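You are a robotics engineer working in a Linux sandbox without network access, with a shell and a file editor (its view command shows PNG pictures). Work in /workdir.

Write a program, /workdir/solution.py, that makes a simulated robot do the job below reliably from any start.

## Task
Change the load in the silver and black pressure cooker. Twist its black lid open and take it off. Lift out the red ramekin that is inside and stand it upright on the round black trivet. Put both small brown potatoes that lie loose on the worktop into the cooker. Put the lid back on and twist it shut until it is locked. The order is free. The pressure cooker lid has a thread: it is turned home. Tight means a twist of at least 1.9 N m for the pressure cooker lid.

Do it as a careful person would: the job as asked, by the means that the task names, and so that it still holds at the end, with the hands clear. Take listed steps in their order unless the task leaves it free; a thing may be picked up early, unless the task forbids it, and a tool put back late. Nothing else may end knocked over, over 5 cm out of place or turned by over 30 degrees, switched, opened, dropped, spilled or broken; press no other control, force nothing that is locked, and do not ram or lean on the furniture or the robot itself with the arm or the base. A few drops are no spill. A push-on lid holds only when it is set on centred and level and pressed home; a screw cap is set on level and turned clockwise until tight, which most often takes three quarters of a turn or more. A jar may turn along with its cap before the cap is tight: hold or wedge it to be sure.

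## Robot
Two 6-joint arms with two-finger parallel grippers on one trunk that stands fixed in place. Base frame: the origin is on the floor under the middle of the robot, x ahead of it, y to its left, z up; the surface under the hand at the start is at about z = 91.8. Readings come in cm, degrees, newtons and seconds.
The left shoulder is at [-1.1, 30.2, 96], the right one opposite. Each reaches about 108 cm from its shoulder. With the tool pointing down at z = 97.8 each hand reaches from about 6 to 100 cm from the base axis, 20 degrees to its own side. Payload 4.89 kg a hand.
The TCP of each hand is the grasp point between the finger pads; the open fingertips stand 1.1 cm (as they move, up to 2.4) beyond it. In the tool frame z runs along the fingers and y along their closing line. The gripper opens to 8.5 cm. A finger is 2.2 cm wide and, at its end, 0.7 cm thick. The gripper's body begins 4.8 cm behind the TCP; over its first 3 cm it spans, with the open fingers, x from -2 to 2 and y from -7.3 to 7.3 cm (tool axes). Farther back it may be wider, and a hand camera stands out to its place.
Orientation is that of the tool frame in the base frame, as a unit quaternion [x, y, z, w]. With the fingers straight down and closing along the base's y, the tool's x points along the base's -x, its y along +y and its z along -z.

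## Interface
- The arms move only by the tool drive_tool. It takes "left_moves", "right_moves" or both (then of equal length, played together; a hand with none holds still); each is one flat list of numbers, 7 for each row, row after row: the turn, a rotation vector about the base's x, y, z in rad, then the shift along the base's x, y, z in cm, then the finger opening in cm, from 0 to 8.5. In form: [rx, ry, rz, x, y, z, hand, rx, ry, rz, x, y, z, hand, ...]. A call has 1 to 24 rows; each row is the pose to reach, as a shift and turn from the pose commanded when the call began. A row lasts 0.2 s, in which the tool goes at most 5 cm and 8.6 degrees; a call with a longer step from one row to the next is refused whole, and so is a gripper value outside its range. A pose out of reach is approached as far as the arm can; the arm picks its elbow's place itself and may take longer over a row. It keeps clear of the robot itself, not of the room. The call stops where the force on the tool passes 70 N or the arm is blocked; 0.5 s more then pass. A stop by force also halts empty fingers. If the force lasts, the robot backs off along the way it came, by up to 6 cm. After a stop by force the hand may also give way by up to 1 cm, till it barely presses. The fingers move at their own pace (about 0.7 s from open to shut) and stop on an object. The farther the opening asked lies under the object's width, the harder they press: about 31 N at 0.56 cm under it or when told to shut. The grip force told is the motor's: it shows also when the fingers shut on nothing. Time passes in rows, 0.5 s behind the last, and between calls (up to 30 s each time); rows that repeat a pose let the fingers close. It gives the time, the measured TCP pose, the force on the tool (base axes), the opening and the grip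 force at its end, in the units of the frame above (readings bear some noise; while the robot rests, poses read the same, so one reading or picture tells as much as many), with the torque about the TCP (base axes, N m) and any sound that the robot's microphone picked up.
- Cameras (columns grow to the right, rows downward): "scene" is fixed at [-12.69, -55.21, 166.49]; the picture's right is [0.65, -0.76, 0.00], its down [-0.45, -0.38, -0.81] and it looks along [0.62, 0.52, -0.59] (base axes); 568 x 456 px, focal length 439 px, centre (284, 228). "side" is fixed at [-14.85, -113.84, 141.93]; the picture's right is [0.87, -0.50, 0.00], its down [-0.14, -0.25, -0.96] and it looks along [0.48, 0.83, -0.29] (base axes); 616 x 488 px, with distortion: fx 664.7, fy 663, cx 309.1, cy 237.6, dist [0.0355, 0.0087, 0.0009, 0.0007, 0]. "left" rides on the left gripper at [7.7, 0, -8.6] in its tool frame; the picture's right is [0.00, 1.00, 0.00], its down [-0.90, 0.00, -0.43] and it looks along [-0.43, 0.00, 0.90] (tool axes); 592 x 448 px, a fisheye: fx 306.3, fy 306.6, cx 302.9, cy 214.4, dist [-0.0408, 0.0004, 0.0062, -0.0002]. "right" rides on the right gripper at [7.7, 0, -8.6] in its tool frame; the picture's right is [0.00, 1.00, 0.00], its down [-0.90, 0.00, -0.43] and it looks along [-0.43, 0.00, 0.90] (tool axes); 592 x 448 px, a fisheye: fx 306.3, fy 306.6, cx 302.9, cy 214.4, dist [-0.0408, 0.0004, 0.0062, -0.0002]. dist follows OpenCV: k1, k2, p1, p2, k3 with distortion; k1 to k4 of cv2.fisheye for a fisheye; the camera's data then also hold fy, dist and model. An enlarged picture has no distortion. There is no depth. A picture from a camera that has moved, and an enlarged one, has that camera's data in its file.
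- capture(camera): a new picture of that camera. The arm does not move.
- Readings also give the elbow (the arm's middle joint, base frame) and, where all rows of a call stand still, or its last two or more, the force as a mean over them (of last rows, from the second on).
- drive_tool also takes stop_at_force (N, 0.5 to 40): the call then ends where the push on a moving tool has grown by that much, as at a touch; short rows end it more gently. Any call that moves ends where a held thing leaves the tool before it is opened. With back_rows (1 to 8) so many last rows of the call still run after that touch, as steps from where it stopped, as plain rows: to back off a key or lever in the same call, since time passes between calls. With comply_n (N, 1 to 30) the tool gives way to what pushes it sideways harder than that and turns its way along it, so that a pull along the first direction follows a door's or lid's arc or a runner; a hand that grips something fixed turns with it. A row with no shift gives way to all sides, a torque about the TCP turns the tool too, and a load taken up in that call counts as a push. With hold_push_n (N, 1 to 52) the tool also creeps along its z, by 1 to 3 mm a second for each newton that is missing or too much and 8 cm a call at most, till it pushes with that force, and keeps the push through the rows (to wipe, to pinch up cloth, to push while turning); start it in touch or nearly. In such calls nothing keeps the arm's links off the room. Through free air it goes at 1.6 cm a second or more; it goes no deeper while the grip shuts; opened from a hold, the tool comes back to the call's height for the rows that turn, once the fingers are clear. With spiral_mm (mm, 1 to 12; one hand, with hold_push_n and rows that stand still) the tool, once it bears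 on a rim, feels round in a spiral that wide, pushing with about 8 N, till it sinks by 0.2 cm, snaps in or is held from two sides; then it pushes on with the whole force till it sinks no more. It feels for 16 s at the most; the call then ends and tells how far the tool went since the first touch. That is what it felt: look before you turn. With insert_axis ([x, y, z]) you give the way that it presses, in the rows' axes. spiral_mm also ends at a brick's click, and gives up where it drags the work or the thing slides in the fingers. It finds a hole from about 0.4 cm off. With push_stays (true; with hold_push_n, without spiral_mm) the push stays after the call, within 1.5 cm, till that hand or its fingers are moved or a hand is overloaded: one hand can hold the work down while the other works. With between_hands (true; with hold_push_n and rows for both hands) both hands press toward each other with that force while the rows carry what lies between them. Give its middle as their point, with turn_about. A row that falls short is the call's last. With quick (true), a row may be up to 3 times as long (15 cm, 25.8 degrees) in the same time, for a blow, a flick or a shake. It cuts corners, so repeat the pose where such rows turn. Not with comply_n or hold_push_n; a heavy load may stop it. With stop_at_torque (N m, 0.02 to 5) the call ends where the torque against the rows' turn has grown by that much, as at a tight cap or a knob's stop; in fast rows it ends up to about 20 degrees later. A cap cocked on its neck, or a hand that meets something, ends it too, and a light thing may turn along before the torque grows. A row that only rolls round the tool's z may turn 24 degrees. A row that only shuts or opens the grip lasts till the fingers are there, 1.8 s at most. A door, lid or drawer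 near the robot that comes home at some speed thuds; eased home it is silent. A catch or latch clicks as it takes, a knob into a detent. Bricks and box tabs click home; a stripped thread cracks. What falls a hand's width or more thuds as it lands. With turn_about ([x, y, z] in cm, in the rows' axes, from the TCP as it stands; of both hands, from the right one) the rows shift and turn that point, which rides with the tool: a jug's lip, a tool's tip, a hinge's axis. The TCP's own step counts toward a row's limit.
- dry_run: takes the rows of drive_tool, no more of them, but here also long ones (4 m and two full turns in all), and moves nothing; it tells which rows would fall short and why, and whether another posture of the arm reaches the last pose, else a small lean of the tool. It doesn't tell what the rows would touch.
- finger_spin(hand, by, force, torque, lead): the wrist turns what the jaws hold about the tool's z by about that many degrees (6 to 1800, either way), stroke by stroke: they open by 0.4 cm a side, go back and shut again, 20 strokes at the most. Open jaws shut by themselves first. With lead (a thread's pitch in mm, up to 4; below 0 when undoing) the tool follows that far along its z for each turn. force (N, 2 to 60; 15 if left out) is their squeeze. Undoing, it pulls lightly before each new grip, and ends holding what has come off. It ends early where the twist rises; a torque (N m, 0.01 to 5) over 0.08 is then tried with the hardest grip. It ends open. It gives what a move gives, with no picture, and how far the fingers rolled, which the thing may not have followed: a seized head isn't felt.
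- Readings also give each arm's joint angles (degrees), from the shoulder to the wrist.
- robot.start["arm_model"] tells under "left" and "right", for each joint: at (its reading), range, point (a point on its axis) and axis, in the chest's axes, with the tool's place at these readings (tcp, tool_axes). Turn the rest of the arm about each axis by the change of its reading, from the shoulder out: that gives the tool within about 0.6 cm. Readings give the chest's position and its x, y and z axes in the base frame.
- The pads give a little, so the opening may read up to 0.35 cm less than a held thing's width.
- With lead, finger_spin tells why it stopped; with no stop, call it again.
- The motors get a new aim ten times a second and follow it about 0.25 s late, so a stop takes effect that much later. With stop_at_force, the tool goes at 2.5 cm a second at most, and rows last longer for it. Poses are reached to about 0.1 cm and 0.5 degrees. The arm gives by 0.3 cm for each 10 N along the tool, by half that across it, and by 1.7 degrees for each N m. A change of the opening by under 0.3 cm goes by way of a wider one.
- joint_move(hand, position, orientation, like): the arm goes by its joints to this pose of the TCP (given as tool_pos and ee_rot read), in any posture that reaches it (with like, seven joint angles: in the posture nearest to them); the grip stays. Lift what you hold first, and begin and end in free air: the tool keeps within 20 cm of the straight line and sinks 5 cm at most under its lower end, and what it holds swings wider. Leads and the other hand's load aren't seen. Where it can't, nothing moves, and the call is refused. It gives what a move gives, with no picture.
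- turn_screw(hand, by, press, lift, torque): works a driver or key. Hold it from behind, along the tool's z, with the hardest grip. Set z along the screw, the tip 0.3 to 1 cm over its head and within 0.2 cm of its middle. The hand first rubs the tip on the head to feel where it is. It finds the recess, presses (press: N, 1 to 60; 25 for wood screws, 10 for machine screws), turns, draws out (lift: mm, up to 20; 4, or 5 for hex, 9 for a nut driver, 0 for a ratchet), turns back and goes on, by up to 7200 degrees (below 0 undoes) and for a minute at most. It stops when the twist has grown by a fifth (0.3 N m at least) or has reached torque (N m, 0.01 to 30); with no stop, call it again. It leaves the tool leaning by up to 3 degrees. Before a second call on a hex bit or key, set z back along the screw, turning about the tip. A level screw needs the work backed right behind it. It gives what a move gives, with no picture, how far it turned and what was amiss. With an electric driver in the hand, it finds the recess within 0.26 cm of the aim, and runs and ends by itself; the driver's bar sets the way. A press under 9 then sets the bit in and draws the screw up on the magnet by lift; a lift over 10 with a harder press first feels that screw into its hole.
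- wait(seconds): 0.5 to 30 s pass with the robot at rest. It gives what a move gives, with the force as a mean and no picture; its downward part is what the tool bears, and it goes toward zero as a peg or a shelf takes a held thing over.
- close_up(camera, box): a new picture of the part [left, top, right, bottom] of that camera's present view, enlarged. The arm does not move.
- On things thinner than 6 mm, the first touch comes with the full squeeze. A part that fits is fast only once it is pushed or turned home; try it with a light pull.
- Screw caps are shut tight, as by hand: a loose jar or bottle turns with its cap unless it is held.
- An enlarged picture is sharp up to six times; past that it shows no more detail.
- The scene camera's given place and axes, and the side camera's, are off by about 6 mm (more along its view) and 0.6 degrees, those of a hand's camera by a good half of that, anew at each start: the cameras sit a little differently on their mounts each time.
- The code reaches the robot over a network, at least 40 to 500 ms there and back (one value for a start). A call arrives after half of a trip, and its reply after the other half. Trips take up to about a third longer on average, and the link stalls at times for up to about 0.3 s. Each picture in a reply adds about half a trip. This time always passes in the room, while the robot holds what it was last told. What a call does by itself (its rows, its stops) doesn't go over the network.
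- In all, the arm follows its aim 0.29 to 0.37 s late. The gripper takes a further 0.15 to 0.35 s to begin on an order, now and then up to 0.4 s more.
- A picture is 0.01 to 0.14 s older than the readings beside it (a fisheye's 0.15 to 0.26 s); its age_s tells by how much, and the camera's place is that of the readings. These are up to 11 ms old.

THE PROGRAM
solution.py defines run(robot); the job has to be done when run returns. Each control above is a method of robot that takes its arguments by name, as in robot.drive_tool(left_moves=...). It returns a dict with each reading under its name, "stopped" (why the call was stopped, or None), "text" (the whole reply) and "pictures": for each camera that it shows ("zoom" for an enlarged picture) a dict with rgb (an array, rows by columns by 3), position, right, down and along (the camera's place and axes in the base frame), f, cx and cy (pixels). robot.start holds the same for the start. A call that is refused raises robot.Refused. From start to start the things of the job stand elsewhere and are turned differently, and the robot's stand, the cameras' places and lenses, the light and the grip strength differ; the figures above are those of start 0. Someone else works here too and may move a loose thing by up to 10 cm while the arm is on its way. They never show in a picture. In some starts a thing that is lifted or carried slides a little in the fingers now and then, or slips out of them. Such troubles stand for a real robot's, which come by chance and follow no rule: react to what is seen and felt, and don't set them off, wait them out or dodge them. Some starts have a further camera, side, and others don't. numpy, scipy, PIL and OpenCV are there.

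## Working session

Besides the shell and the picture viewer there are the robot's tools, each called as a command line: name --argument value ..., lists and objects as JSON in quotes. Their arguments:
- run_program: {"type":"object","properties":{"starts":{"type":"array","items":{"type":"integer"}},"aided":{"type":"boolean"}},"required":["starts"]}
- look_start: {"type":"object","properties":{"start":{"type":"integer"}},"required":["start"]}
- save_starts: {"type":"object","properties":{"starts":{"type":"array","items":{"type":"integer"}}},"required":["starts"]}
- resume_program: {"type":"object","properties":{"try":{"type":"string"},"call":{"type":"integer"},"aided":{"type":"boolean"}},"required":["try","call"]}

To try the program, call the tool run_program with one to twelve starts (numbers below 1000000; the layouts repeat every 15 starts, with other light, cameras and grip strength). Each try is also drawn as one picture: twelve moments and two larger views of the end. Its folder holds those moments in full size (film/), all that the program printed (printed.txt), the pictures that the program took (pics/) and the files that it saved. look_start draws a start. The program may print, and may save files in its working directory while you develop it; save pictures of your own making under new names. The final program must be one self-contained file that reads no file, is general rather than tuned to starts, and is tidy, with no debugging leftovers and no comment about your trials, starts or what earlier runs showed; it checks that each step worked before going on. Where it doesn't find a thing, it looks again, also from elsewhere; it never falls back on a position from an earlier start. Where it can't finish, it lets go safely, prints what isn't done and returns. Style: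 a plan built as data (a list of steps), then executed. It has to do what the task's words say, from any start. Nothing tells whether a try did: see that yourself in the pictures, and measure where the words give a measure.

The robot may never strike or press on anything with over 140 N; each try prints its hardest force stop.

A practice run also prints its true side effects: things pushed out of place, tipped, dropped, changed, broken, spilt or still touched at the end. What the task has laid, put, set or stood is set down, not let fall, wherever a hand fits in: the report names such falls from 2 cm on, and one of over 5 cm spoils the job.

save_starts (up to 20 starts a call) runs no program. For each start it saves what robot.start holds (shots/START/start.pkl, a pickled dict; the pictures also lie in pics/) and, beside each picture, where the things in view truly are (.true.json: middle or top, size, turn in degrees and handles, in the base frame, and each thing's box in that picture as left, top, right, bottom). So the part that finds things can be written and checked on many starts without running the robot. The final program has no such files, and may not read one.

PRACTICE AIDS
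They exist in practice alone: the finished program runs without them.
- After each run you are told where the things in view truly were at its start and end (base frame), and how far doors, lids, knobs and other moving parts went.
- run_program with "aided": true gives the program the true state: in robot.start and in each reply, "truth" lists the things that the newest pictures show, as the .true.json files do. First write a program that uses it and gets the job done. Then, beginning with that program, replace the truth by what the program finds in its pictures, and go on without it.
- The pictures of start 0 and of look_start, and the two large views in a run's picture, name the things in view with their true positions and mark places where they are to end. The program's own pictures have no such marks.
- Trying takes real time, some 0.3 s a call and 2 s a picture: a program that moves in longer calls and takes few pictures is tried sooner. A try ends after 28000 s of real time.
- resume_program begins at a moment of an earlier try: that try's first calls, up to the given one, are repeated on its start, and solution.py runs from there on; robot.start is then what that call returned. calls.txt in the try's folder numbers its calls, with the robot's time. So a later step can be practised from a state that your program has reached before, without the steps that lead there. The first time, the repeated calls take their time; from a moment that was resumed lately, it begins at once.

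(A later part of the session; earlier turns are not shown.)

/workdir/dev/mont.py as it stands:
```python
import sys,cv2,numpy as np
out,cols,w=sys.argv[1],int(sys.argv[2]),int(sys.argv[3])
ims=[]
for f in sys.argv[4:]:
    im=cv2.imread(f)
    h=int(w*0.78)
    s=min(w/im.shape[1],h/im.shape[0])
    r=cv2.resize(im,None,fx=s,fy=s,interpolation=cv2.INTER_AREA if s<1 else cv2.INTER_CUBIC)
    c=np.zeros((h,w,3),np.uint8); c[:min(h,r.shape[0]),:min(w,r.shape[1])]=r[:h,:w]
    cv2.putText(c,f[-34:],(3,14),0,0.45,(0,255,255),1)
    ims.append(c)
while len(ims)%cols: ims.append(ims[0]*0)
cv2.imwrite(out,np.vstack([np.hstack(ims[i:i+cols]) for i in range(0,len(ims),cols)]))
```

View /workdir/pics/m1.jpg

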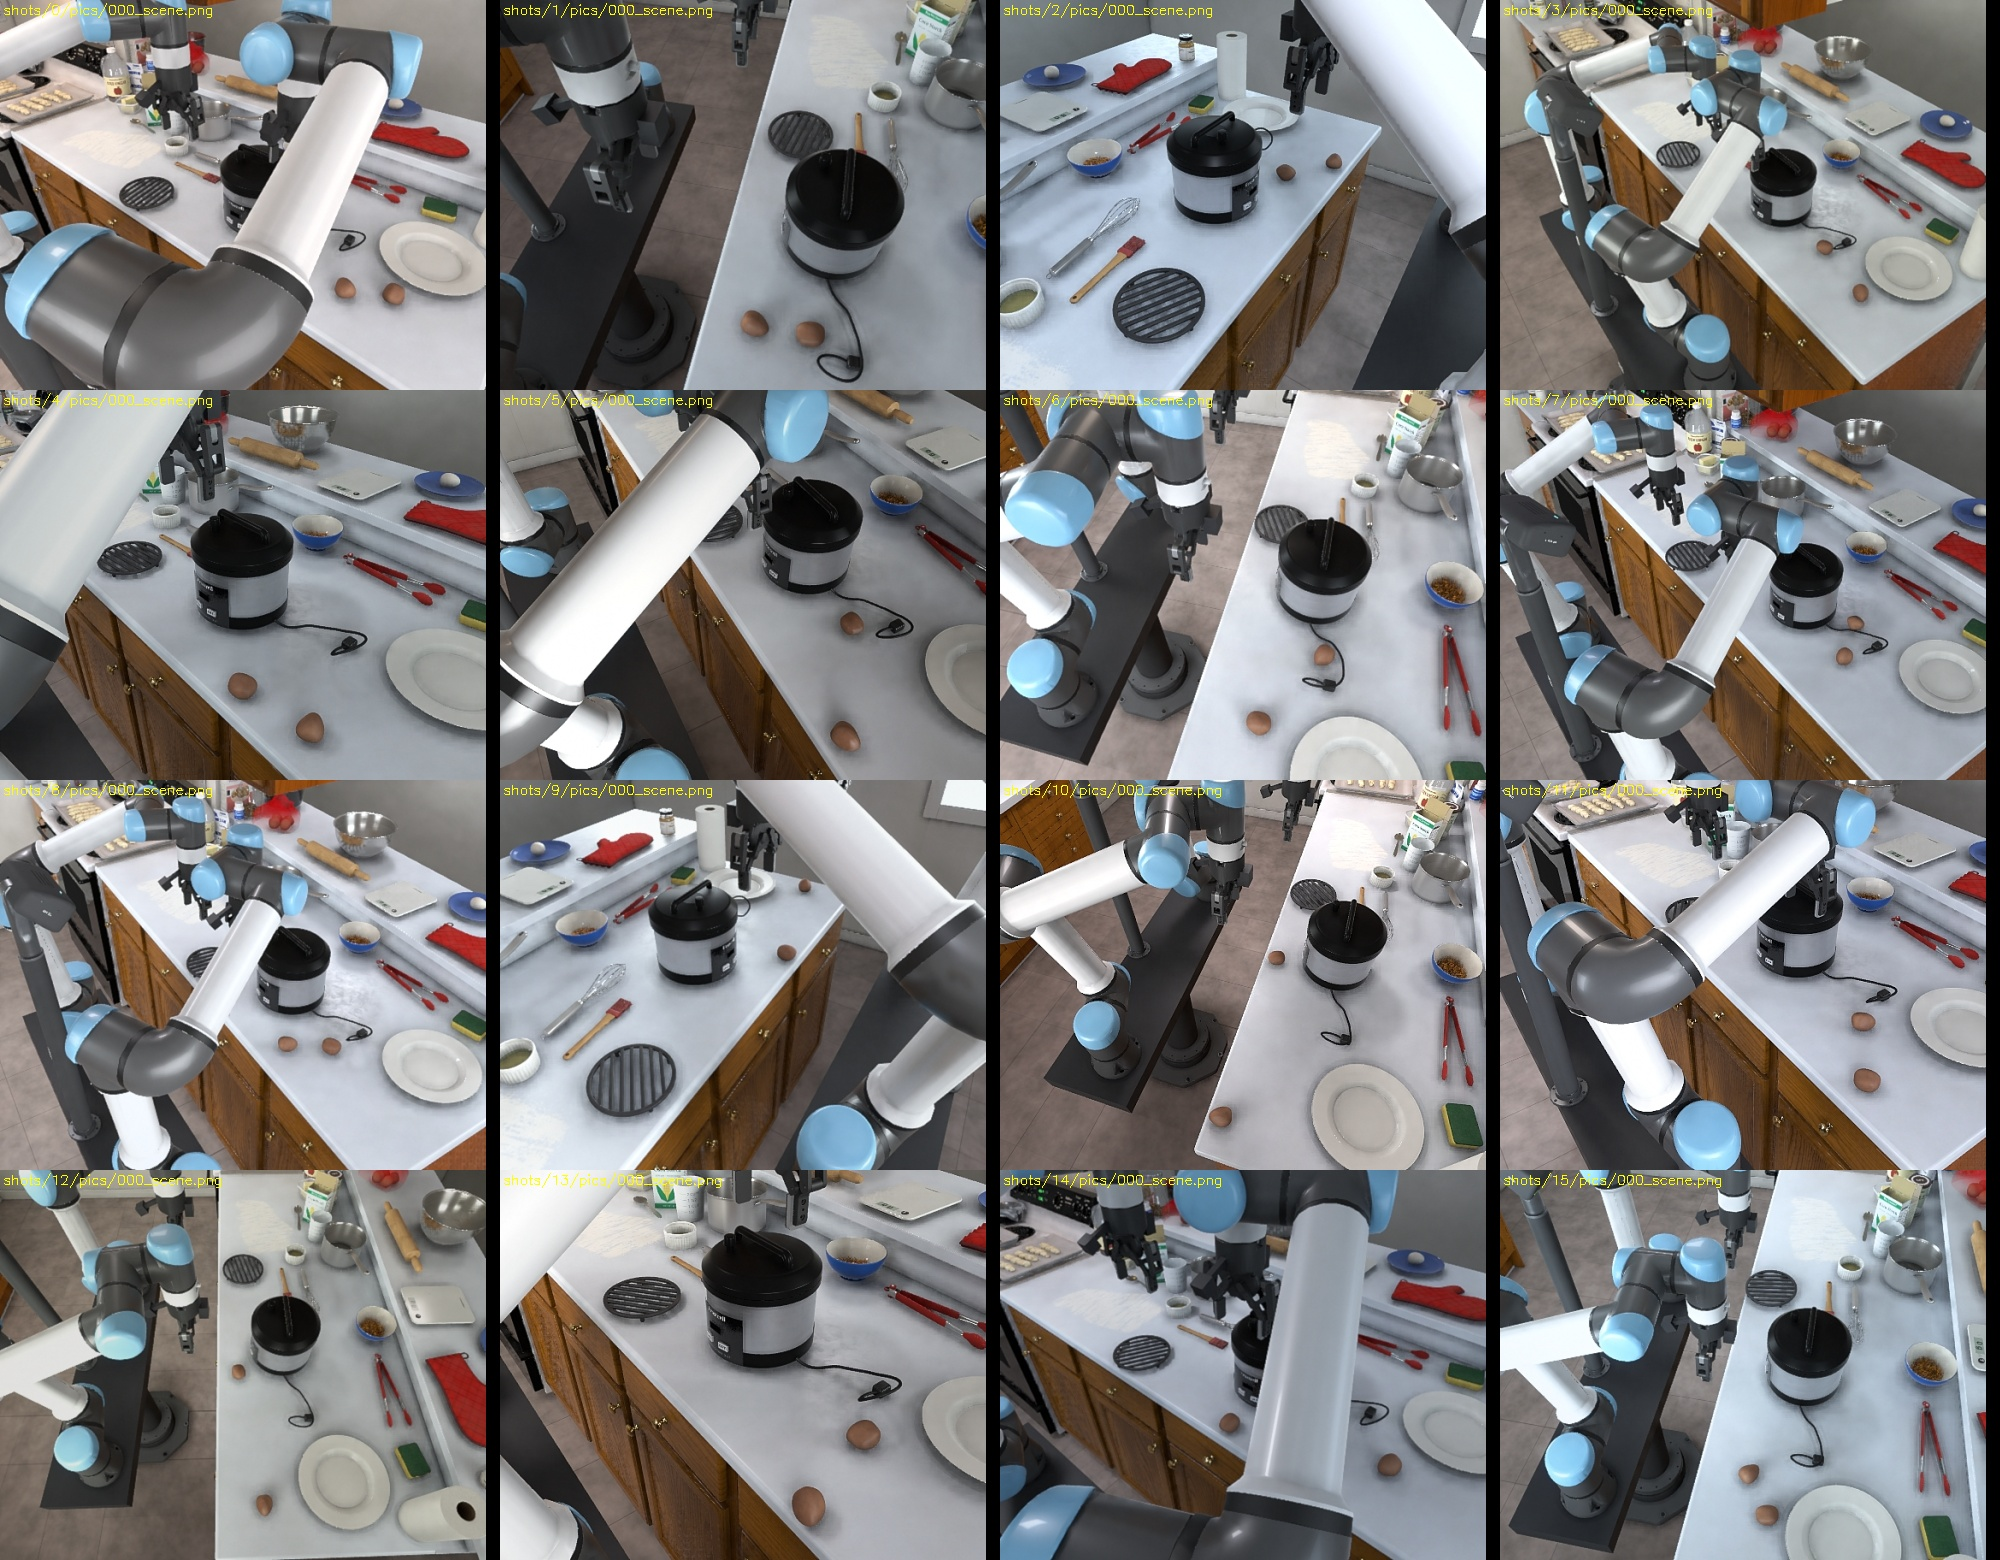

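View /workdir/pics/m2.jpg

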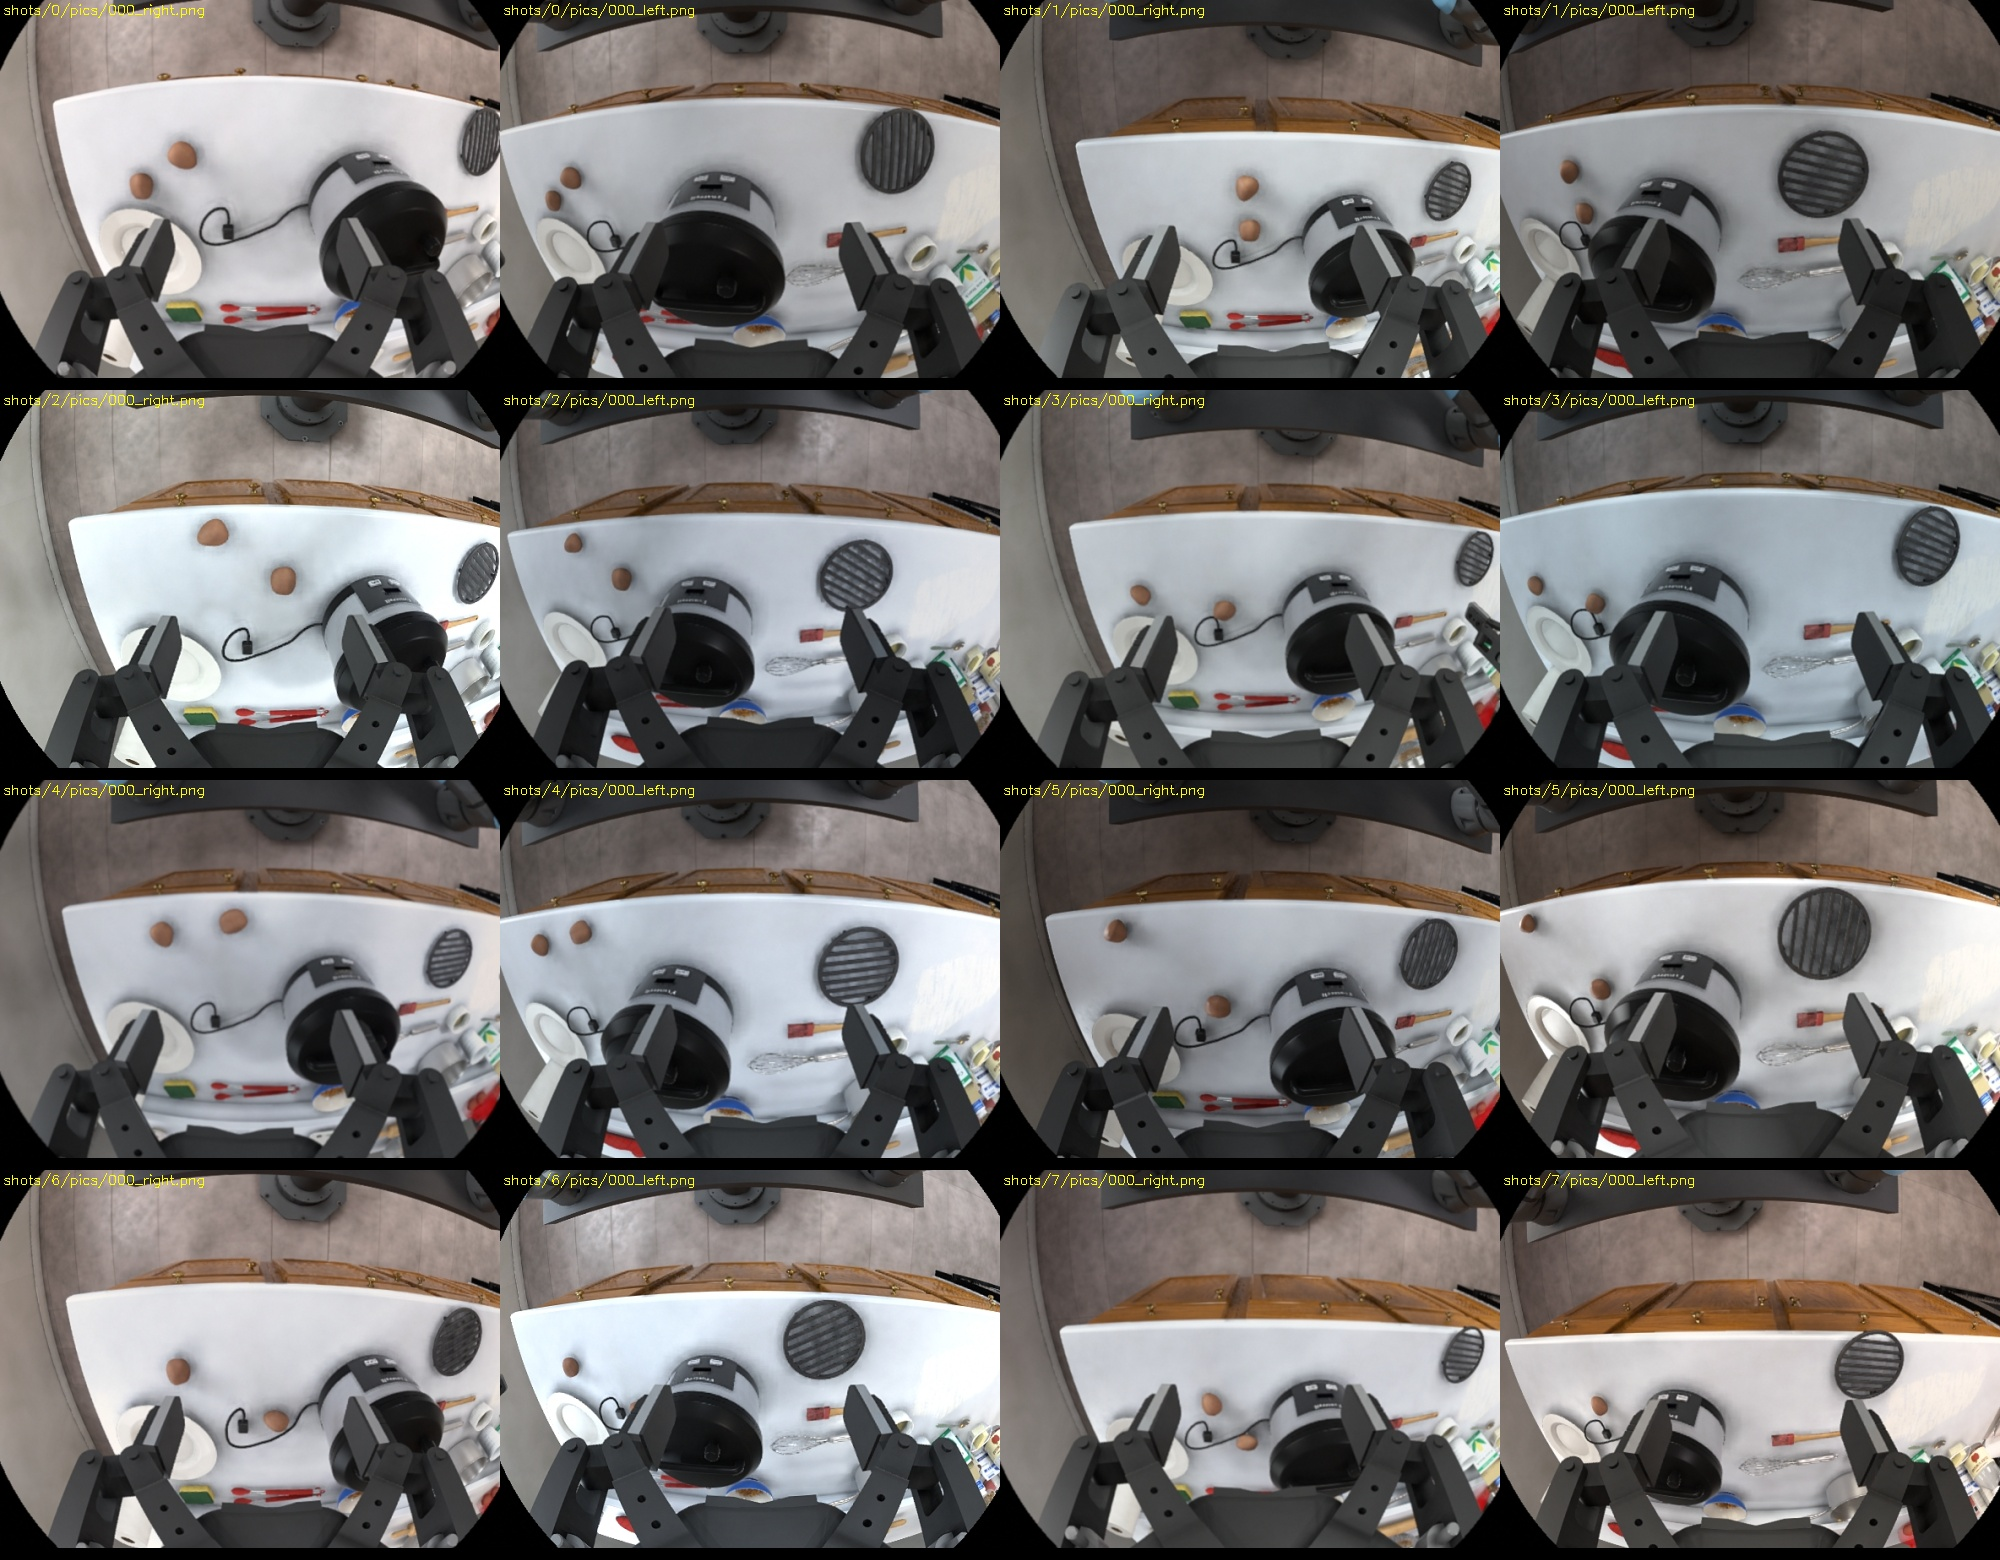

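```bash
cd /workdir; cat > dev/base.py <<'E'
import numpy as np, cv2, pickle, time
from scipy.spatial.transform import Rotation as Rot, Slerp
DOWN=Rot.from_quat([0,1,0,0])
def down(yaw=0,pitch=0,roll=0):
    return Rot.from_euler('z',yaw,degrees=True)*Rot.from_euler('y',pitch,degrees=True)*Rot.from_euler('x',roll,degrees=True)*DOWN
class B:
    def __init__(s,robot):
        s.r=robot; s.last=robot.start; s.n=0; s.truth=robot.start.get('truth')
        s.grip={h:(8.5 if s.last[h+'_finger_force']<3 else 0) for h in('left','right')}
    def pos(s,h): return np.array(s.last[h+'_tool_pos'],float)
    def rot(s,h): return Rot.from_quat(s.last[h+'_ee_rot'])
    def yaw(s,h): return (s.rot(h)*DOWN.inv()).as_euler('ZYX',degrees=True).round(1)
    def log(s,h,t=''):
        l=s.last
        print(t,'t',l['clock'],h,l[h+'_tool_pos'],s.yaw(h),'F',l[h+'_wrist_force'],'T',l[h+'_ft_torque'],'w',l[h+'_grip_width'],l[h+'_finger_force'],l['stopped'],{k:v for k,v in l.items() if k not in s.r.start and k not in('truth',)})
    def rows(s,h,rows,**k):
        s.last=s.r.drive_tool(**{h+'_moves':[float(x) for r in rows for x in r]},**k); return s.last
    def go(s,h,p=None,R=None,g=None,step=4.0,ang=7.5,hold=0,**k):
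        if g is not None: s.grip[h]=g
        p=s.pos(h) if p is None else np.array(p,float); R=s.rot(h) if R is None else R
        while True:
            d=p-s.pos(h); w=(R*s.rot(h).inv()).as_rotvec()
            n=max(1,int(np.ceil(max(np.linalg.norm(d)/step,np.degrees(np.linalg.norm(w))/ang))))
            m=min(n+hold,24)
            s.rows(h,[[*(w*min(i,n)/n),*(d*min(i,n)/n),s.grip[h]] for i in range(1,m+1)],**k)
            if m>=n or s.last['stopped']: return s.last
    def setg(s,h,g):
        s.grip[h]=g; return s.rows(h,[[0]*6+[g]]*2)
    def wait(s,t=.5):
        s.last=s.r.wait(seconds=t); return s.last
    def cap(s,c,box=None,tag=''):
        r=s.r.capture(camera=c) if box is None else s.r.close_up(camera=c,box=[int(x) for x in box])
        p=list(r['pictures'].values())[0]
        if r.get('truth'): s.truth=r['truth']
        pickle.dump(dict(r),open(f'c{s.n:03d}_{c}{tag}.pkl','wb')); s.n+=1
        return p
    def th(s,name): return [t for t in s.truth if t['name']==name and 'centre' in t]
E
cat > dev/e1.py <<'E'
def run(robot):
    b=B(robot)
    c=np.array(b.th('pressure cooker')[0]['centre'])
    b.go('left',[42,35,130],down()); b.log('left')
    print(b.last.keys(), b.last['text'], b.last['pictures'].keys())
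    h='right'
    b.go(h,[c[0]-12,c[1],132],down(0,25)); b.log(h); b.cap(h)
    b.go(h,[c[0],c[1],135],down(0,0)); b.log(h); b.cap(h)
    b.go(h,[c[0],c[1],126],down(-90,0)); b.log(h); b.cap(h); b.cap(h,[180,60,420,300])
    b.cap('side',[280,150,420,300]);
    print(b.last['right_joint angles'])
    b.go(h,[c[0],c[1],118],down(-90),g=5); b.log(h); b.cap(h)
    b.go(h,[c[0],c[1],114.8],down(-90),stop_at_force=6); b.log(h); b.cap(h)
    b.setg(h,0); b.log(h,'grip'); b.cap('side',[280,130,420,280])
    for i in range(14):
        b.rows(h,[[0,0,np.radians(2.5),0,0,0,0],[0,0,np.radians(5),0,0,0,0]],stop_at_torque=4); b.log(h,'tw')
        if b.last['stopped']: break
    print(b.last['text'])
    b.cap('side'); print(b.truth)
    b.go(h,b.pos(h)+[0,0,4],stop_at_force=22); b.log(h,'lift')
    print(b.last['text'])
    b.cap('side',[280,130,420,280]); print(b.truth)
E
cat dev/base.py dev/e1.py > solution.py
```

```text
(no output)
```

run_program --starts '[0]' --aided true

```text
start 0: the program ran to its end; ended at 41 s after 32 calls; force stops 0; side effects: pressure cooker/cap is still touched; picture: runs/002_start0/film.png
truly, at the start (base frame, cm): pressure cooker middle [60.0, 0.0, 100.0], turned -90.0 degrees; trivet top [44.7, 35.5, 93.6], turned -172.0 degrees; potato middle [56.1, -44.2, 93.5], turned -10.0 degrees; potato middle [49.9, -34.3, 93.9], turned 61.0 degrees; pressure cooker lid middle [60.0, 0.0, 111.9], turned -90.0 degrees; cooker cook key middle [49.0, 2.3, 96.2], slid to -0.0 (shut 0.0, open 0.2); cooker off key middle [49.0, -2.3, 96.2], slid to -0.0 (shut 0.0, open 0.2); pressure cooker cord middle [64.0, -23.9, 94.7]; pressure cooker plug middle [67.0, -27.0, 92.9], turned -90.0 degrees; trivet middle [44.7, 35.5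, 92.7], turned -172.0 degrees
truly, at the end (base frame, cm): pressure cooker middle [60.1, -0.1, 100.0], turned -89.0 degrees; trivet top [44.7, 35.5, 93.6], turned -172.0 degrees; potato middle [56.1, -44.2, 93.5], turned -10.0 degrees; potato middle [49.9, -34.3, 93.9], turned 61.0 degrees; pressure cooker lid middle [60.1, -0.1, 115.6], turned -20.0 degrees; cooker off key middle [49.1, -2.5, 96.2], slid to -0.0 (shut 0.0, open 0.2); cooker cook key middle [49.0, 2.0, 96.2], slid to -0.0 (shut 0.0, open 0.2); pressure cooker cord middle [64.0, -24.0, 94.7]; trivet middle [44.7, 35.5, 92.7], turned -172.0 degrees; pressure cooker plug middle [67.0, -27.0, 92.9], turned -90.0 degrees; pastry brush middle [65.0, 33.0, 92.4], turned -86.0 degrees; linen drawer middle [57.5, 3.6, 77.0], slid to 0.0 (shut 0.0, open 40.0); whisk middle [74.0, 28.0, 94.5], turned -88.0 degrees; cheese bowl middle [96.0, 8.0, 95.2], turned -90.0 degrees
truly, parts that move: cooker cook key slides from 0 (shut) to 2 (open) mm: -0 at the start, -0 to -0 on the way, -0 at the end; cooker off key slides from 0 (shut) to 2 (open) mm: -0 at the start, -0 to -0 on the way, -0 at the end; linen drawer slides from 0 (shut) to 400 (open) mm: 0 at the start, 0 to 0 on the way, 0 at the end
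.001]
right_wrist_force: [-0.4, 0.1, -5.9]
right_ft_torque: [0.01, 0.01, -0.03]
right_grip_width: 1.57
right_finger_force: 30.5
right_joint angles: [26.4, 26.3, 0.0, 50.8, 77.3, 89.9, 46.3]
right_elbow: [22.65, -32.94, 133.99]
right joints allow a turn about the tool's z of: [120.0, -220.0]
chest position: [-0.0, -0.01, 96.02]
chest axes: [[1.0, 0.0, -0.0001], [0.0, 1.0, 0.0], [0.0001, 0.0, 1.0]]
[{'name': 'pressure cooker', 'centre': [60.1, -0.1, 100.0], 'size': [21.6, 21.6, 16.5], 'yaw': -89.0, 'tilt': 0, 'foot_top_z': [91.8, 108.3]}, {'name': 'trivet', 'top': [44.7, 35.5, 93.6], 'size': [12.2, 12.2], 'yaw': -172.0}, {'name': 'potato', 'centre': [56.1, -44.2, 93.5], 'size': [5.7, 5.1, 4.6], 'yaw': -10.0, 'tilt': 27, 'foot_top_z': [89.8, 97.2]}, {'name': 'potato', 'centre': [49.9, -34.3, 93.9], 'size': [5.7, 4.9, 4.6], 'yaw': 61.0, 'tilt': 20, 'foot_top_z': [90.5, 97.2]}, {'name': 'pressure cooker lid', 'centre': [60.1, -0.1, 115.6], 'size': [23.0, 23.0, 7.0], 'yaw': -20.0, 'tilt': 0, 'foot_top_z': [112.1, 119.1], 'handles': [[60.1, -0.1, 117.9]]}, {'name': 'cooker off key', 'centre': [49.1, -2.5, 96.2], 'handles': [[48.9, -2.5, 96.2]], 'moves': 'slides', 'axis': [0.98, 0.22, 0.0], 'now': -0.0, 'shut_open': [0.0, 0.2]}, {'name': 'cooker cook key', 'centre': [49.0, 2.0, 96.2], 'handles': [[48.8, 2.1, 96.2]], 'moves': 'slides', 'axis': [0.98, -0.19, 0.0], 'now': -0.0, 'shut_open': [0.0, 0.2]}, {'name': 'pressure cooker cord', 'centre': [64.0, -24.0, 94.7], 'corners': [[66.6, -30.8, 97.3], [60.2, -11.2, 93.7], [60.2, -11.2, 93.7], [60.6, -30.3, 96.8]], 'top_z': 97.7}, {'name': 'trivet', 'centre': [44.7, 35.5, 92.7], 'size': [18.0, 18.0, 1.8], 'yaw': -172.0, 'tilt': 0, 'foot_top_z': [91.8, 93.6]}, {'name': 'pressure cooker plug', 'centre': [67.0, -27.0, 92.9], 'size': [2.4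, 3.0, 2.2], 'yaw': -90.0, 'tilt': 0, 'foot_top_z': [91.8, 94.0]}, {'name': 'pastry brush', 'centre': [65.0, 33.0, 92.4], 'size': [20.6, 3.6, 1.1], 'yaw': -86.0, 'tilt': 0, 'foot_top_z': [91.8, 92.9], 'handles': [[64.7, 36.9, 92.3]]}, {'name': 'linen drawer', 'centre': [57.5, 3.6, 77.0], 'handles': [[35.4, 3.6, 78.8]], 'moves': 'slides', 'axis': [-1.0, 0.0, 0.0], 'now': 0.0, 'shut_open': [0.0, 40.0]}, {'name': 'whisk', 'centre': [74.0, 28.0, 94.5], 'size': [28.9, 5.6, 5.3], 'yaw': -88.0, 'tilt': 0, 'foot_top_z': [91.8, 97.1], 'handles': [[73.5, 36.0, 93.2]]}, {'name': 'cheese bowl', 'centre': [96.0, 8.0, 95.2], 'size': [15.0, 14.8, 6.8], 'yaw': -90.0, 'tilt': 0, 'foot_top_z': [91.8, 98.6]}]
```

```bash
cd /workdir/runs/002_start0; ls -R . | head -120 | tr '\n' ' '; cut -c1-330 printed.txt; head -20 calls.txt | cut -c1-200
```

```text
.: c000_right.pkl c001_right.pkl c002_right.pkl c003_right.pkl c004_side.pkl c005_right.pkl c006_right.pkl c007_side.pkl c008_side.pkl c009_side.pkl calls.txt film film.png pics printed.txt solution.py  ./film: 00_0s.png 01_6s.png 02_6s.png 03_13s.png 04_19s.png 05_24s.png 06_24s.png 07_30s.png 08_35s.png 09_40s.png 10_40s.png 11_41s.png  ./pics: 000_left.json 000_left.png 000_right.json 000_right.png 000_scene.json 000_scene.png 000_side.json 000_side.png 003_right.json 003_right.png 006_right.json 006_right.png 008_right.json 008_right.png 009_zoom.json 009_zoom.png 010_zoom.json 010_zoom.png 013_right.json 013_right.png 015_right.json 015_right.png 018_zoom.json 018_zoom.png 036_side.json 036_side.png 039_zoom.json 039_zoom.png  t 2.4 left [42.04, 35.01, 129.93] [ 0.   0.  -0.2] F [-0.1, 0.1, 0.3] T [-0.02, -0.02, -0.01] w 8.52 0.0 None {"left joints allow a turn about the tool's z of": [160.0, -180.0]}
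dict_keys(['stopped', 'text', 'clock', 'left_tool_pos', 'left_ee_rot', 'left_wrist_force', 'left_ft_torque', 'left_grip_width', 'left_finger_force', 'left_joint angles', 'left_elbow', 'right_tool_pos', 'right_ee_rot', 'right_wrist_force', 'right_ft_torque', 'right_grip_width', 'right_finger_force', 'right_joint angles', 'right_e
left_tool_pos: [42.04, 35.01, 129.93]
left_ee_rot: [0.0, 1.0, -0.002, 0.0]
left_wrist_force: [-0.1, 0.1, 0.3]
left_ft_torque: [-0.02, -0.02, -0.01]
left_grip_width: 8.52
left_finger_force: 0.0
left_joint angles: [-10.5, -15.2, 0.0, 79.3, 64.1, 89.8, -10.6]
left_elbow: [-4.76, 39.27, 136.94]
right_tool_pos: [42.37, -21.27, 127.38]
right_ee_rot: [0.0, 1.0, 0.0, 0.0]
right_wrist_force: [0.4, -0.7, -0.1]
right_ft_torque: [0.03, -0.01, 0.0]
right_grip_width: 8.51
right_finger_force: 0.0
right_joint angles: [11.0, -9.6, 0.0, 79.2, 69.6, 90.0, 11.0]
right_elbow: [-1.1, -42.59, 138.03]
left joints allow a turn about the tool's z of: [160.0, -180.0]
chest position: [-0.01, -0.01, 96.02]
chest axes: [[1.0, 0.0, 0.0], [0.0, 1.0, 0.0], [0.0, 0.0, 1.0]] dict_keys([])
 t 4.7 right [47.5, -1.98, 131.42] [ 0.3 22.5  0.2] F [0.7, 0.0, 0.2] T [0.03, -0.01, -0.02] w 8.51 0.0 None {'right hand out of reach, approached as far as the arm can': 'row 6 (row 6: joint 3 at its end (1 is at the shoulder); short by 2.0 cm and 2.0 degrees)', "right joints allow a turn about the tool's z of": [150.0, -200.0]
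 t 6.2 right [47.92, -1.85, 131.51] [ 0.2 21.7  0.3] F [0.5, -0.3, 0.4] T [-0.01, -0.01, 0.01] w 8.51 0.0 None {'right hand out of reach, approached as far as the arm can': 'row 1 (row 1: joint 3 at its end (1 is at the shoulder); short by 2.8 cm and 5.0 degrees)', "right joints allow a turn about the tool's z of": [150.0, -200.
 t 10.1 right [60.15, 0.12, 125.88] [-90.2   0.1  -0.1] F [-0.3, 0.4, -0.8] T [-0.01, -0.02, 0.01] w 8.51 0.0 None {"right joints allow a turn about the tool's z of": [50.0, -290.0]}
[26.6, 31.9, 0.0, 30.7, 62.6, 89.9, 116.8]
 t 13.3 right [59.8, 0.05, 118.06] [-90.1   0.2  -0. ] F [0.0, -0.5, -0.4] T [-0.01, -0.05, -0.04] w 5.06 0.2 None {"right joints allow a turn about the tool's z of": [50.0, -290.0]}
 t 15.9 right [60.17, -0.07, 114.95] [-90.2  -0.2   0.2] F [0.3, -0.1, 0.4] T [-0.01, 0.01, 0.02] w 5.06 0.1 None {"right joints allow a turn about the tool's z of": [50.0, -290.0]}
grip t 18.6 right [60.0, -0.08, 115.08] [-90.2  -0.2   0.1] F [-4.3, -0.4, 3.5] T [0.13, 0.17, -0.05] w 1.56 30.7 None {'left_mean force': [-0.1, 0.06, 0.1], 'right_mean force': [-2.7, -0.37, 1.74], "right joints allow a turn about the tool's z of": [50.0, -290.0]}
tw t 20.3 right [60.01, -0.04, 115.07] [-86.8  -0.2  -0. ] F [-4.0, 1.0, 3.5] T [0.0, 0.01, -1.03] w 1.68 30.1 None {"right joints allow a turn about the tool's z of": [60.0, -280.0]}
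tw t 21.6 right [60.01, -0.04, 115.07] [-81.9   0.   -0.2] F [-4.2, 0.4, 3.5] T [-0.02, -0.01, -1.14] w 1.87 30.6 None {"right joints allow a turn about the tool's z of": [60.0, -280.0]}
tw t 22.9 right [60.01, -0.1, 115.06] [-77.3  -0.1  -0.1] F [-5.6, 0.3, 5.6] T [0.0, 0.01, -1.32] w 2.05 30.8 None {"right joints allow a turn about the tool's z of": [70.0, -270.0]}
tw t 24.2 right [60.02, -0.04, 115.05] [-72.8   0.    0. ] F [-4.4, 0.5, 6.1] T [-0.1, 0.07, -1.42] w 2.28 31.2 None {"right joints allow a turn about the tool's z of": [70.0, -270.0]}
tw t 25.5 right [60.07, -0.06, 115.04] [-67.8   0.    0. ] F [-5.0, 0.7, 6.2] T [-0.04, 0.09, -1.64] w 2.47 31.1 None {"right joints allow a turn about the tool's z of": [80.0, -260.0]}
tw t 26.9 right [60.07, -0.06, 115.04] [-63.1   0.2   0. ] F [-3.6, 5.3, 6.0] T [-0.04, 0.01, -1.72] w 2.53 30.9 None {"right joints allow a turn about the tool's z of": [80.0, -260.0]}
tw t 28.2 right [60.07, -0.06, 115.05] [-57.4   0.1   0.1] F [-1.9, 3.2, 7.5] T [-0.05, 0.08, -1.42] w 2.56 30.7 None {"right joints allow a turn about the tool's z of": [90.0, -250.0]}
tw t 29.5 right [60.07, -0.06, 115.05] [-52.    0.1   0.1] F [-1.5, 1.7, 7.3] T [-0.01, 0.06, -1.05] w 2.56 30.9 None {"right joints allow a turn about the tool's z of": [90.0, -250.0]}
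tw t 30.8 right [60.07, -0.06, 115.06] [-46.2   0.    0.1] F [-2.1, 2.3, 5.9] T [0.01, 0.01, -0.7] w 2.56 30.7 None {"right joints allow a turn about the tool's z of": [100.0, -240.0]}
tw t 32.1 right [60.11, -0.14, 115.15] [-40.6   0.    0. ] F [0.8, -0.3, 4.3] T [-0.37, -0.06, 1.12] w 1.57 30.0 None {"right joints allow a turn about the tool's z of": [100.0, -240.0]}
tw t 33.5 right [60.1, -0.13, 115.14] [-35.6   0.1   0.2] F [0.6, 0.7, 6.9] T [-0.31, -0.26, -0.32] w 1.57 30.6 None {"right joints allow a turn about the tool's z of": [110.0, -230.0]}
tw t 34.8 right [60.08, -0.1, 115.14] [-30.7   0.1   0.2] F [-0.2, 0.5, 9.8] T [0.06, 0.24, -0.3] w 1.57 30.9 None {"right joints allow a turn about the tool's z of": [110.0, -230.0]}
tw t 36.1 right [60.07, -0.07, 115.11] [-25.7  -0.1   0.2] F [-0.1, -0.8, 9.1] T [-0.08, 0.12, -0.35] w 1.57 30.6 None {"right joints allow a turn about the tool's z of": [120.0, -220.0]}
tw t 37.4 right [60.12, -0.12, 115.11] [-20.6  -0.1   0.2] F [0.2, 1.7, 7.3] T [-0.2, 0.07, -0.27] w 1.57 30.9 None {"right joints allow a turn about the tool's z of": [120.0, -220.0]}
clock: 37.4
left_tool_pos: [42.05, 35.04, 129.97]
left_ee_rot: [0.0, 1.0, 0.0, 0.0]
left_wrist_force: [-0.3, 0.4, 0.2]
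left_ft_torque: [0.0, -0.03, -0.04]
left_grip_width: 8.52
left_finger_force: 0.0
left_joint angles: [-10.5, -15.1, 0.0, 79.2, 64.1, 90.0, -10.5]
left_elbow: [-4.54, 39.16, 137.0]
right_tool_pos: [60.12, -0.12, 115.11]
right_ee_rot: [0.179, 0.984, 0.002, 0.001]
right_wrist_force: [0.2, 1.7, 7.3]
right_ft_torque: [-0.2, 0.07, -0.27]
right_grip_width: 1.57
right_finger_force: 30.9
right_joint angles: [26.4, 25.2, 0.0, 57.7, 83.2, 89.9, 47.0]
right_elbow: [21.87, -33.26, 134.49]
right joints allow a turn about the tool's z of: [120.0, -220.0]
chest position: [-0.03, -0.01, 96.02]
chest axes: [[1.0, 0.0, 0.0002], [0.0, 1.0, -0.0001], [-0.0002, 0.0001, 1.0]]
[{'name': 'pressure cooker', 'centre': [60.1, -0.1, 100.0], 'size': [21.6, 21.6, 16.5], 'yaw': -89.0, 'tilt': 0, 'foot_top_z': [91.8, 108.3]}, {'name': 'trivet', 'top': [44.7, 35.5, 93.6], 'size': [12.2, 12.2], 'yaw': -172.0}, {'name': 'potato', 'centre': [56.1, -44.2, 93.5], 'size': [5.7, 5.1, 4.6], 'yaw': -10.0, 'tilt': 27, 'f
lift t 40.3 right [60.16, -0.14, 118.73] [-19.9  -0.1   0.1] F [-0.4, 0.1, -5.9] T [0.01, 0.01, -0.03] w 1.57 30.5 None {"right joints allow a turn about the tool's z of": [120.0, -220.0]}
clock: 40.3
left_tool_pos: [42.09, 35.03, 129.96]
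left_ee_rot: [0.0, 1.0, 0.0, 0.0]
left_wrist_force: [0.3, -0.4, -0.2]
left_ft_torque: [-0.04, 0.01, -0.04]
left_grip_width: 8.52
left_finger_force: 0.0
left_joint angles: [-10.5, -15.1, 0.0, 79.2, 64.1, 90.0, -10.5]
left_elbow: [-4.54, 39.16, 137.0]
right_tool_pos: [60.16, -0.14, 118.73]
right_ee_rot: [0.173, 0.985, 0.001, 0.001]
right_wrist_force: [-0.4, 0.1, -5.9]
right_ft_torque: [0.01, 0.01, -0.03]
right_grip_width: 1.57
right_finger_force: 30.5
right_joint angles: [26.4, 26.3, 0.0, 50.8, 77.3, 89.9, 46.3]
right_elbow: [22.65, -32.94, 133.99]
right joints allow a turn about the tool's z of: [120.0, -220.0]
chest position: [-0.0, -0.01, 96.02]
chest axes: [[1.0, 0.0, -0.0001], [0.0, 1.0, 0.0], [0.0001, 0.0, 1.0]]
[{'name': 'pressure cooker', 'centre': [60.1, -0.1, 100.0], 'size': [21.6, 21.6, 16.5], 'yaw': -89.0, 'tilt': 0, 'foot_top_z': [91.8, 108.3]}, {'name': 'trivet', 'top': [44.7, 35.5, 93.6], 'size': [12.2, 12.2], 'yaw': -172.0}, {'name': 'potato', 'centre': [56.1, -44.2, 93.5], 'size': [5.7, 5.1, 4.6], 'yaw': -10.0, 'tilt': 27, 'f
1 2.4 s drive_tool
2 4.7 s drive_tool
3 5.0 s capture
4 6.2 s drive_tool
5 6.5 s capture
6 10.1 s drive_tool
7 10.4 s capture
8 10.8 s close_up
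9 11.1 s close_up
10 13.3 s drive_tool
11 13.5 s capture
12 15.9 s drive_tool
13 16.1 s capture
14 18.6 s drive_tool
15 18.8 s close_up
16 20.3 s drive_tool
17 21.6 s drive_tool
18 22.9 s drive_tool
19 24.2 s drive_tool
20 25.5 s drive_tool
```

View /workdir/runs/002_start0/film.png

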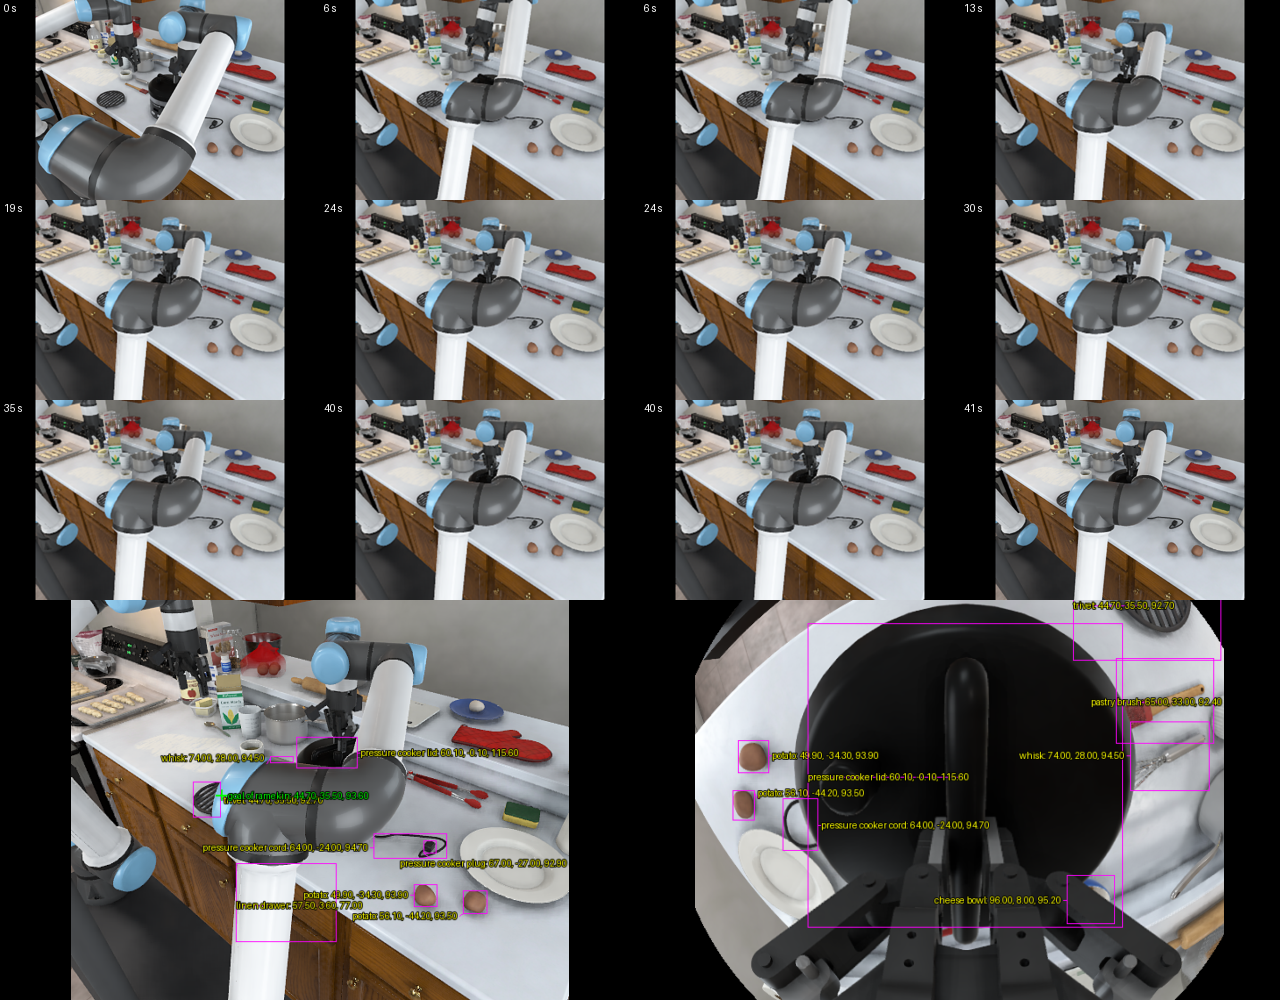

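```bash
cd /workdir; R=runs/002_start0/pics; python dev/mont.py pics/m.png 3 640 $R/003_right.png $R/008_right.png $R/009_zoom.png $R/010_zoom.png $R/013_right.png $R/015_right.png; python -c "
import cv2,numpy as np
im=cv2.imread('pics/m.png'); cv2.imwrite('pics/m.jpg',(255*(im/255.)**0.55).astype(np.uint8))"; cat $R/009_zoom.json; python -c "
import cv2;print(cv2.imread('$R/009_zoom.png').shape)"
```

```text
{"position": [60.15, 7.77, 134.48], "right": [1.0, -0.0023, 0.0011], "down": [-0.0025, -0.9038, 0.4279], "along": [0.0001, -0.4279, -0.9038], "f": 635.8, "cx": 304.1, "cy": 389.0, "age_s": 0.175}(592, 592, 3)
```

View /workdir/pics/m.jpg

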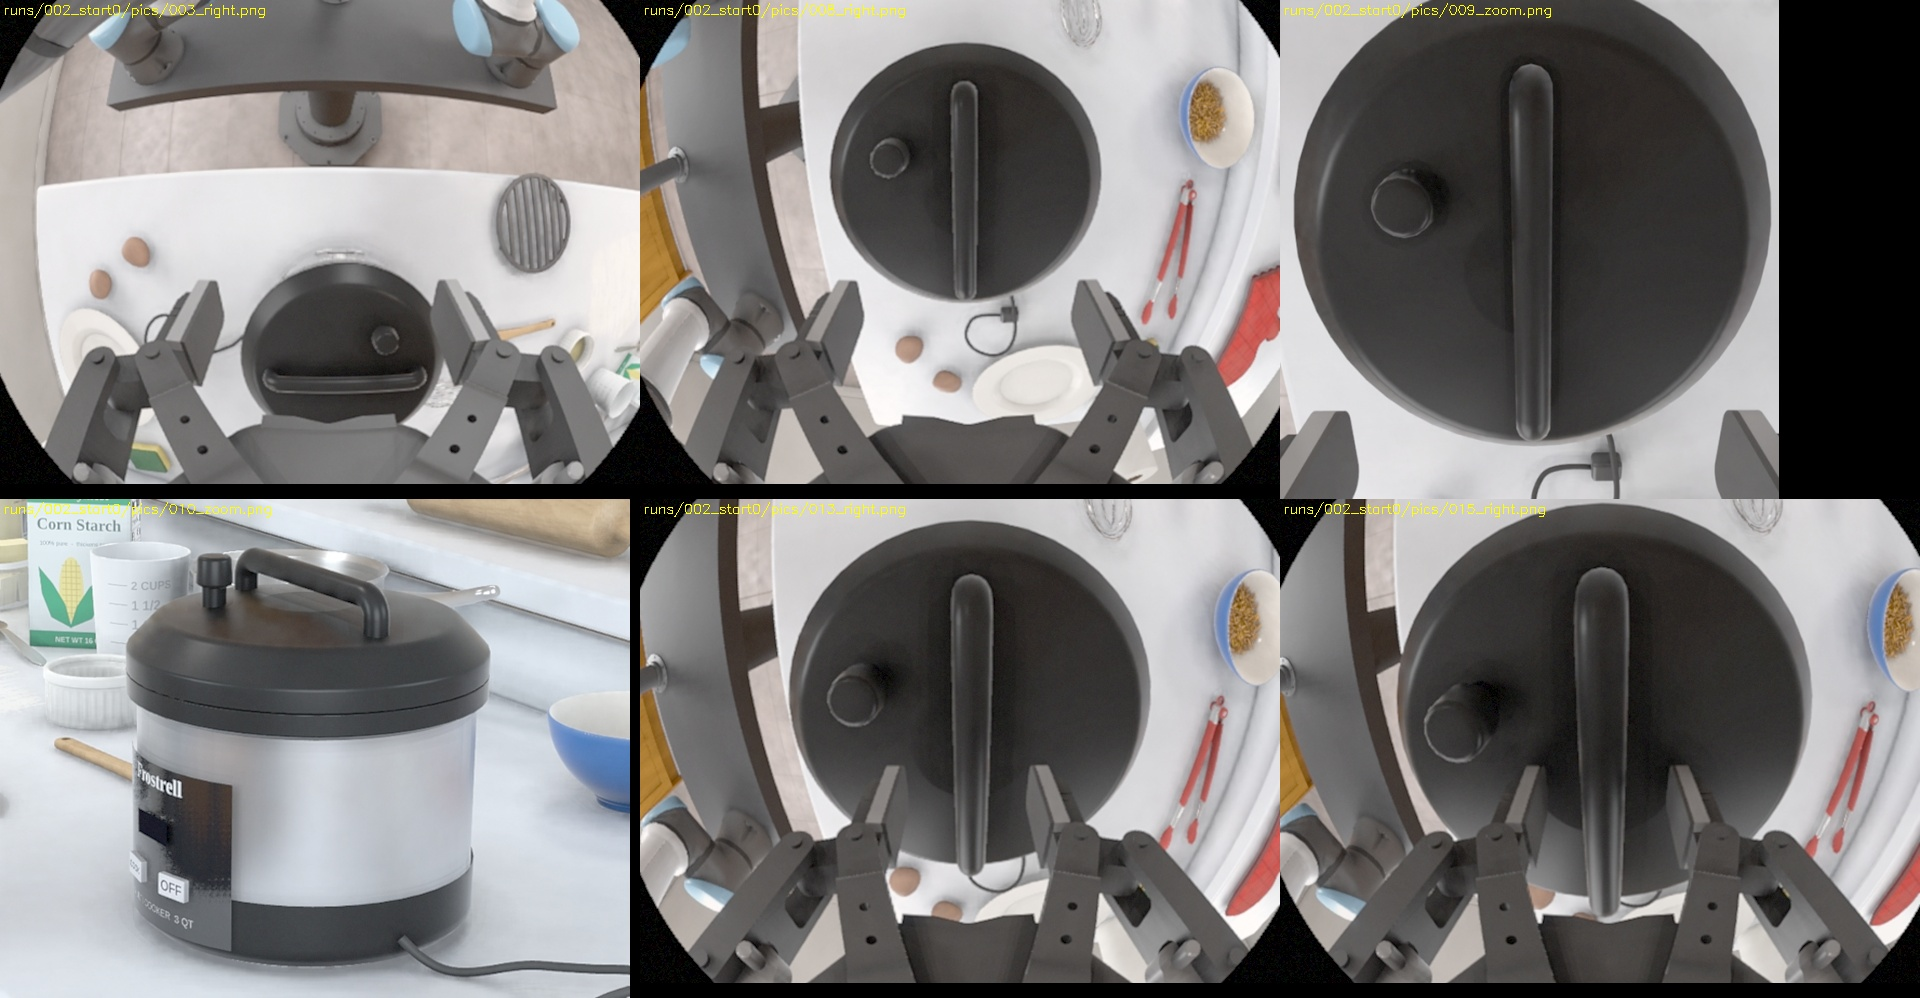

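```bash
cd /workdir; python - <<'E'
s=open('dev/base.py').read()
s=s.replace("if k not in s.r.start and k not in('truth',)})","if not any(w in k for w in('truth','joint','text','pictures','clock','tool_pos','ee_rot','wrist_f','ft_t','grip_w','finger_f','elbow','chest','stopped','arm_model'))})")
open('dev/base.py','w').write(s)
E
cat > dev/e2.py <<'E'
def run(robot):
    b=B(robot)
    h='right'
    def tr(t):
        b.cap(h); print(t,[(x['name'],x['centre'],x['yaw'],x['tilt']) for x in b.truth if x['name'] in('pressure cooker','pressure cooker lid')])
    p0=b.pos(h); R0=b.rot(h)
    b.go(h,[52,-34,120]); b.log(h)
    l='left'
    b.go(l,[62,2,122],down(-30)); b.log(l); b.cap(l); print([t for t in b.truth if 'ramekin' in t['name']])
    b.go(l,[66,-2,114],down(-30)); b.log(l); b.cap(l); b.cap(l,[180,40,420,280])
    b.go(l,[62,2,122],down(-30)); b.go(l,[42,35,125],down())
    b.go(h,p0,R0); b.go(h,p0,R0); b.log(h)
    b.go(h,[60.1,-0.1,114.5],R0,step=.4,stop_at_force=10); b.log(h,'down'); tr('set')
    for i in range(22):
        b.rows(h,[[0,0,-np.radians(2.5),0,0,0,0],[0,0,-np.radians(5),0,0,0,0]],stop_at_torque=4); b.log(h,'tw')
        if i%3==2 or i>14: tr('tw')
        if b.last['stopped'] or b.last[h+'_ft_torque'][2]>2.8: break
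E
cat dev/base.py dev/e2.py > solution.py
```

```text
(no output)
```

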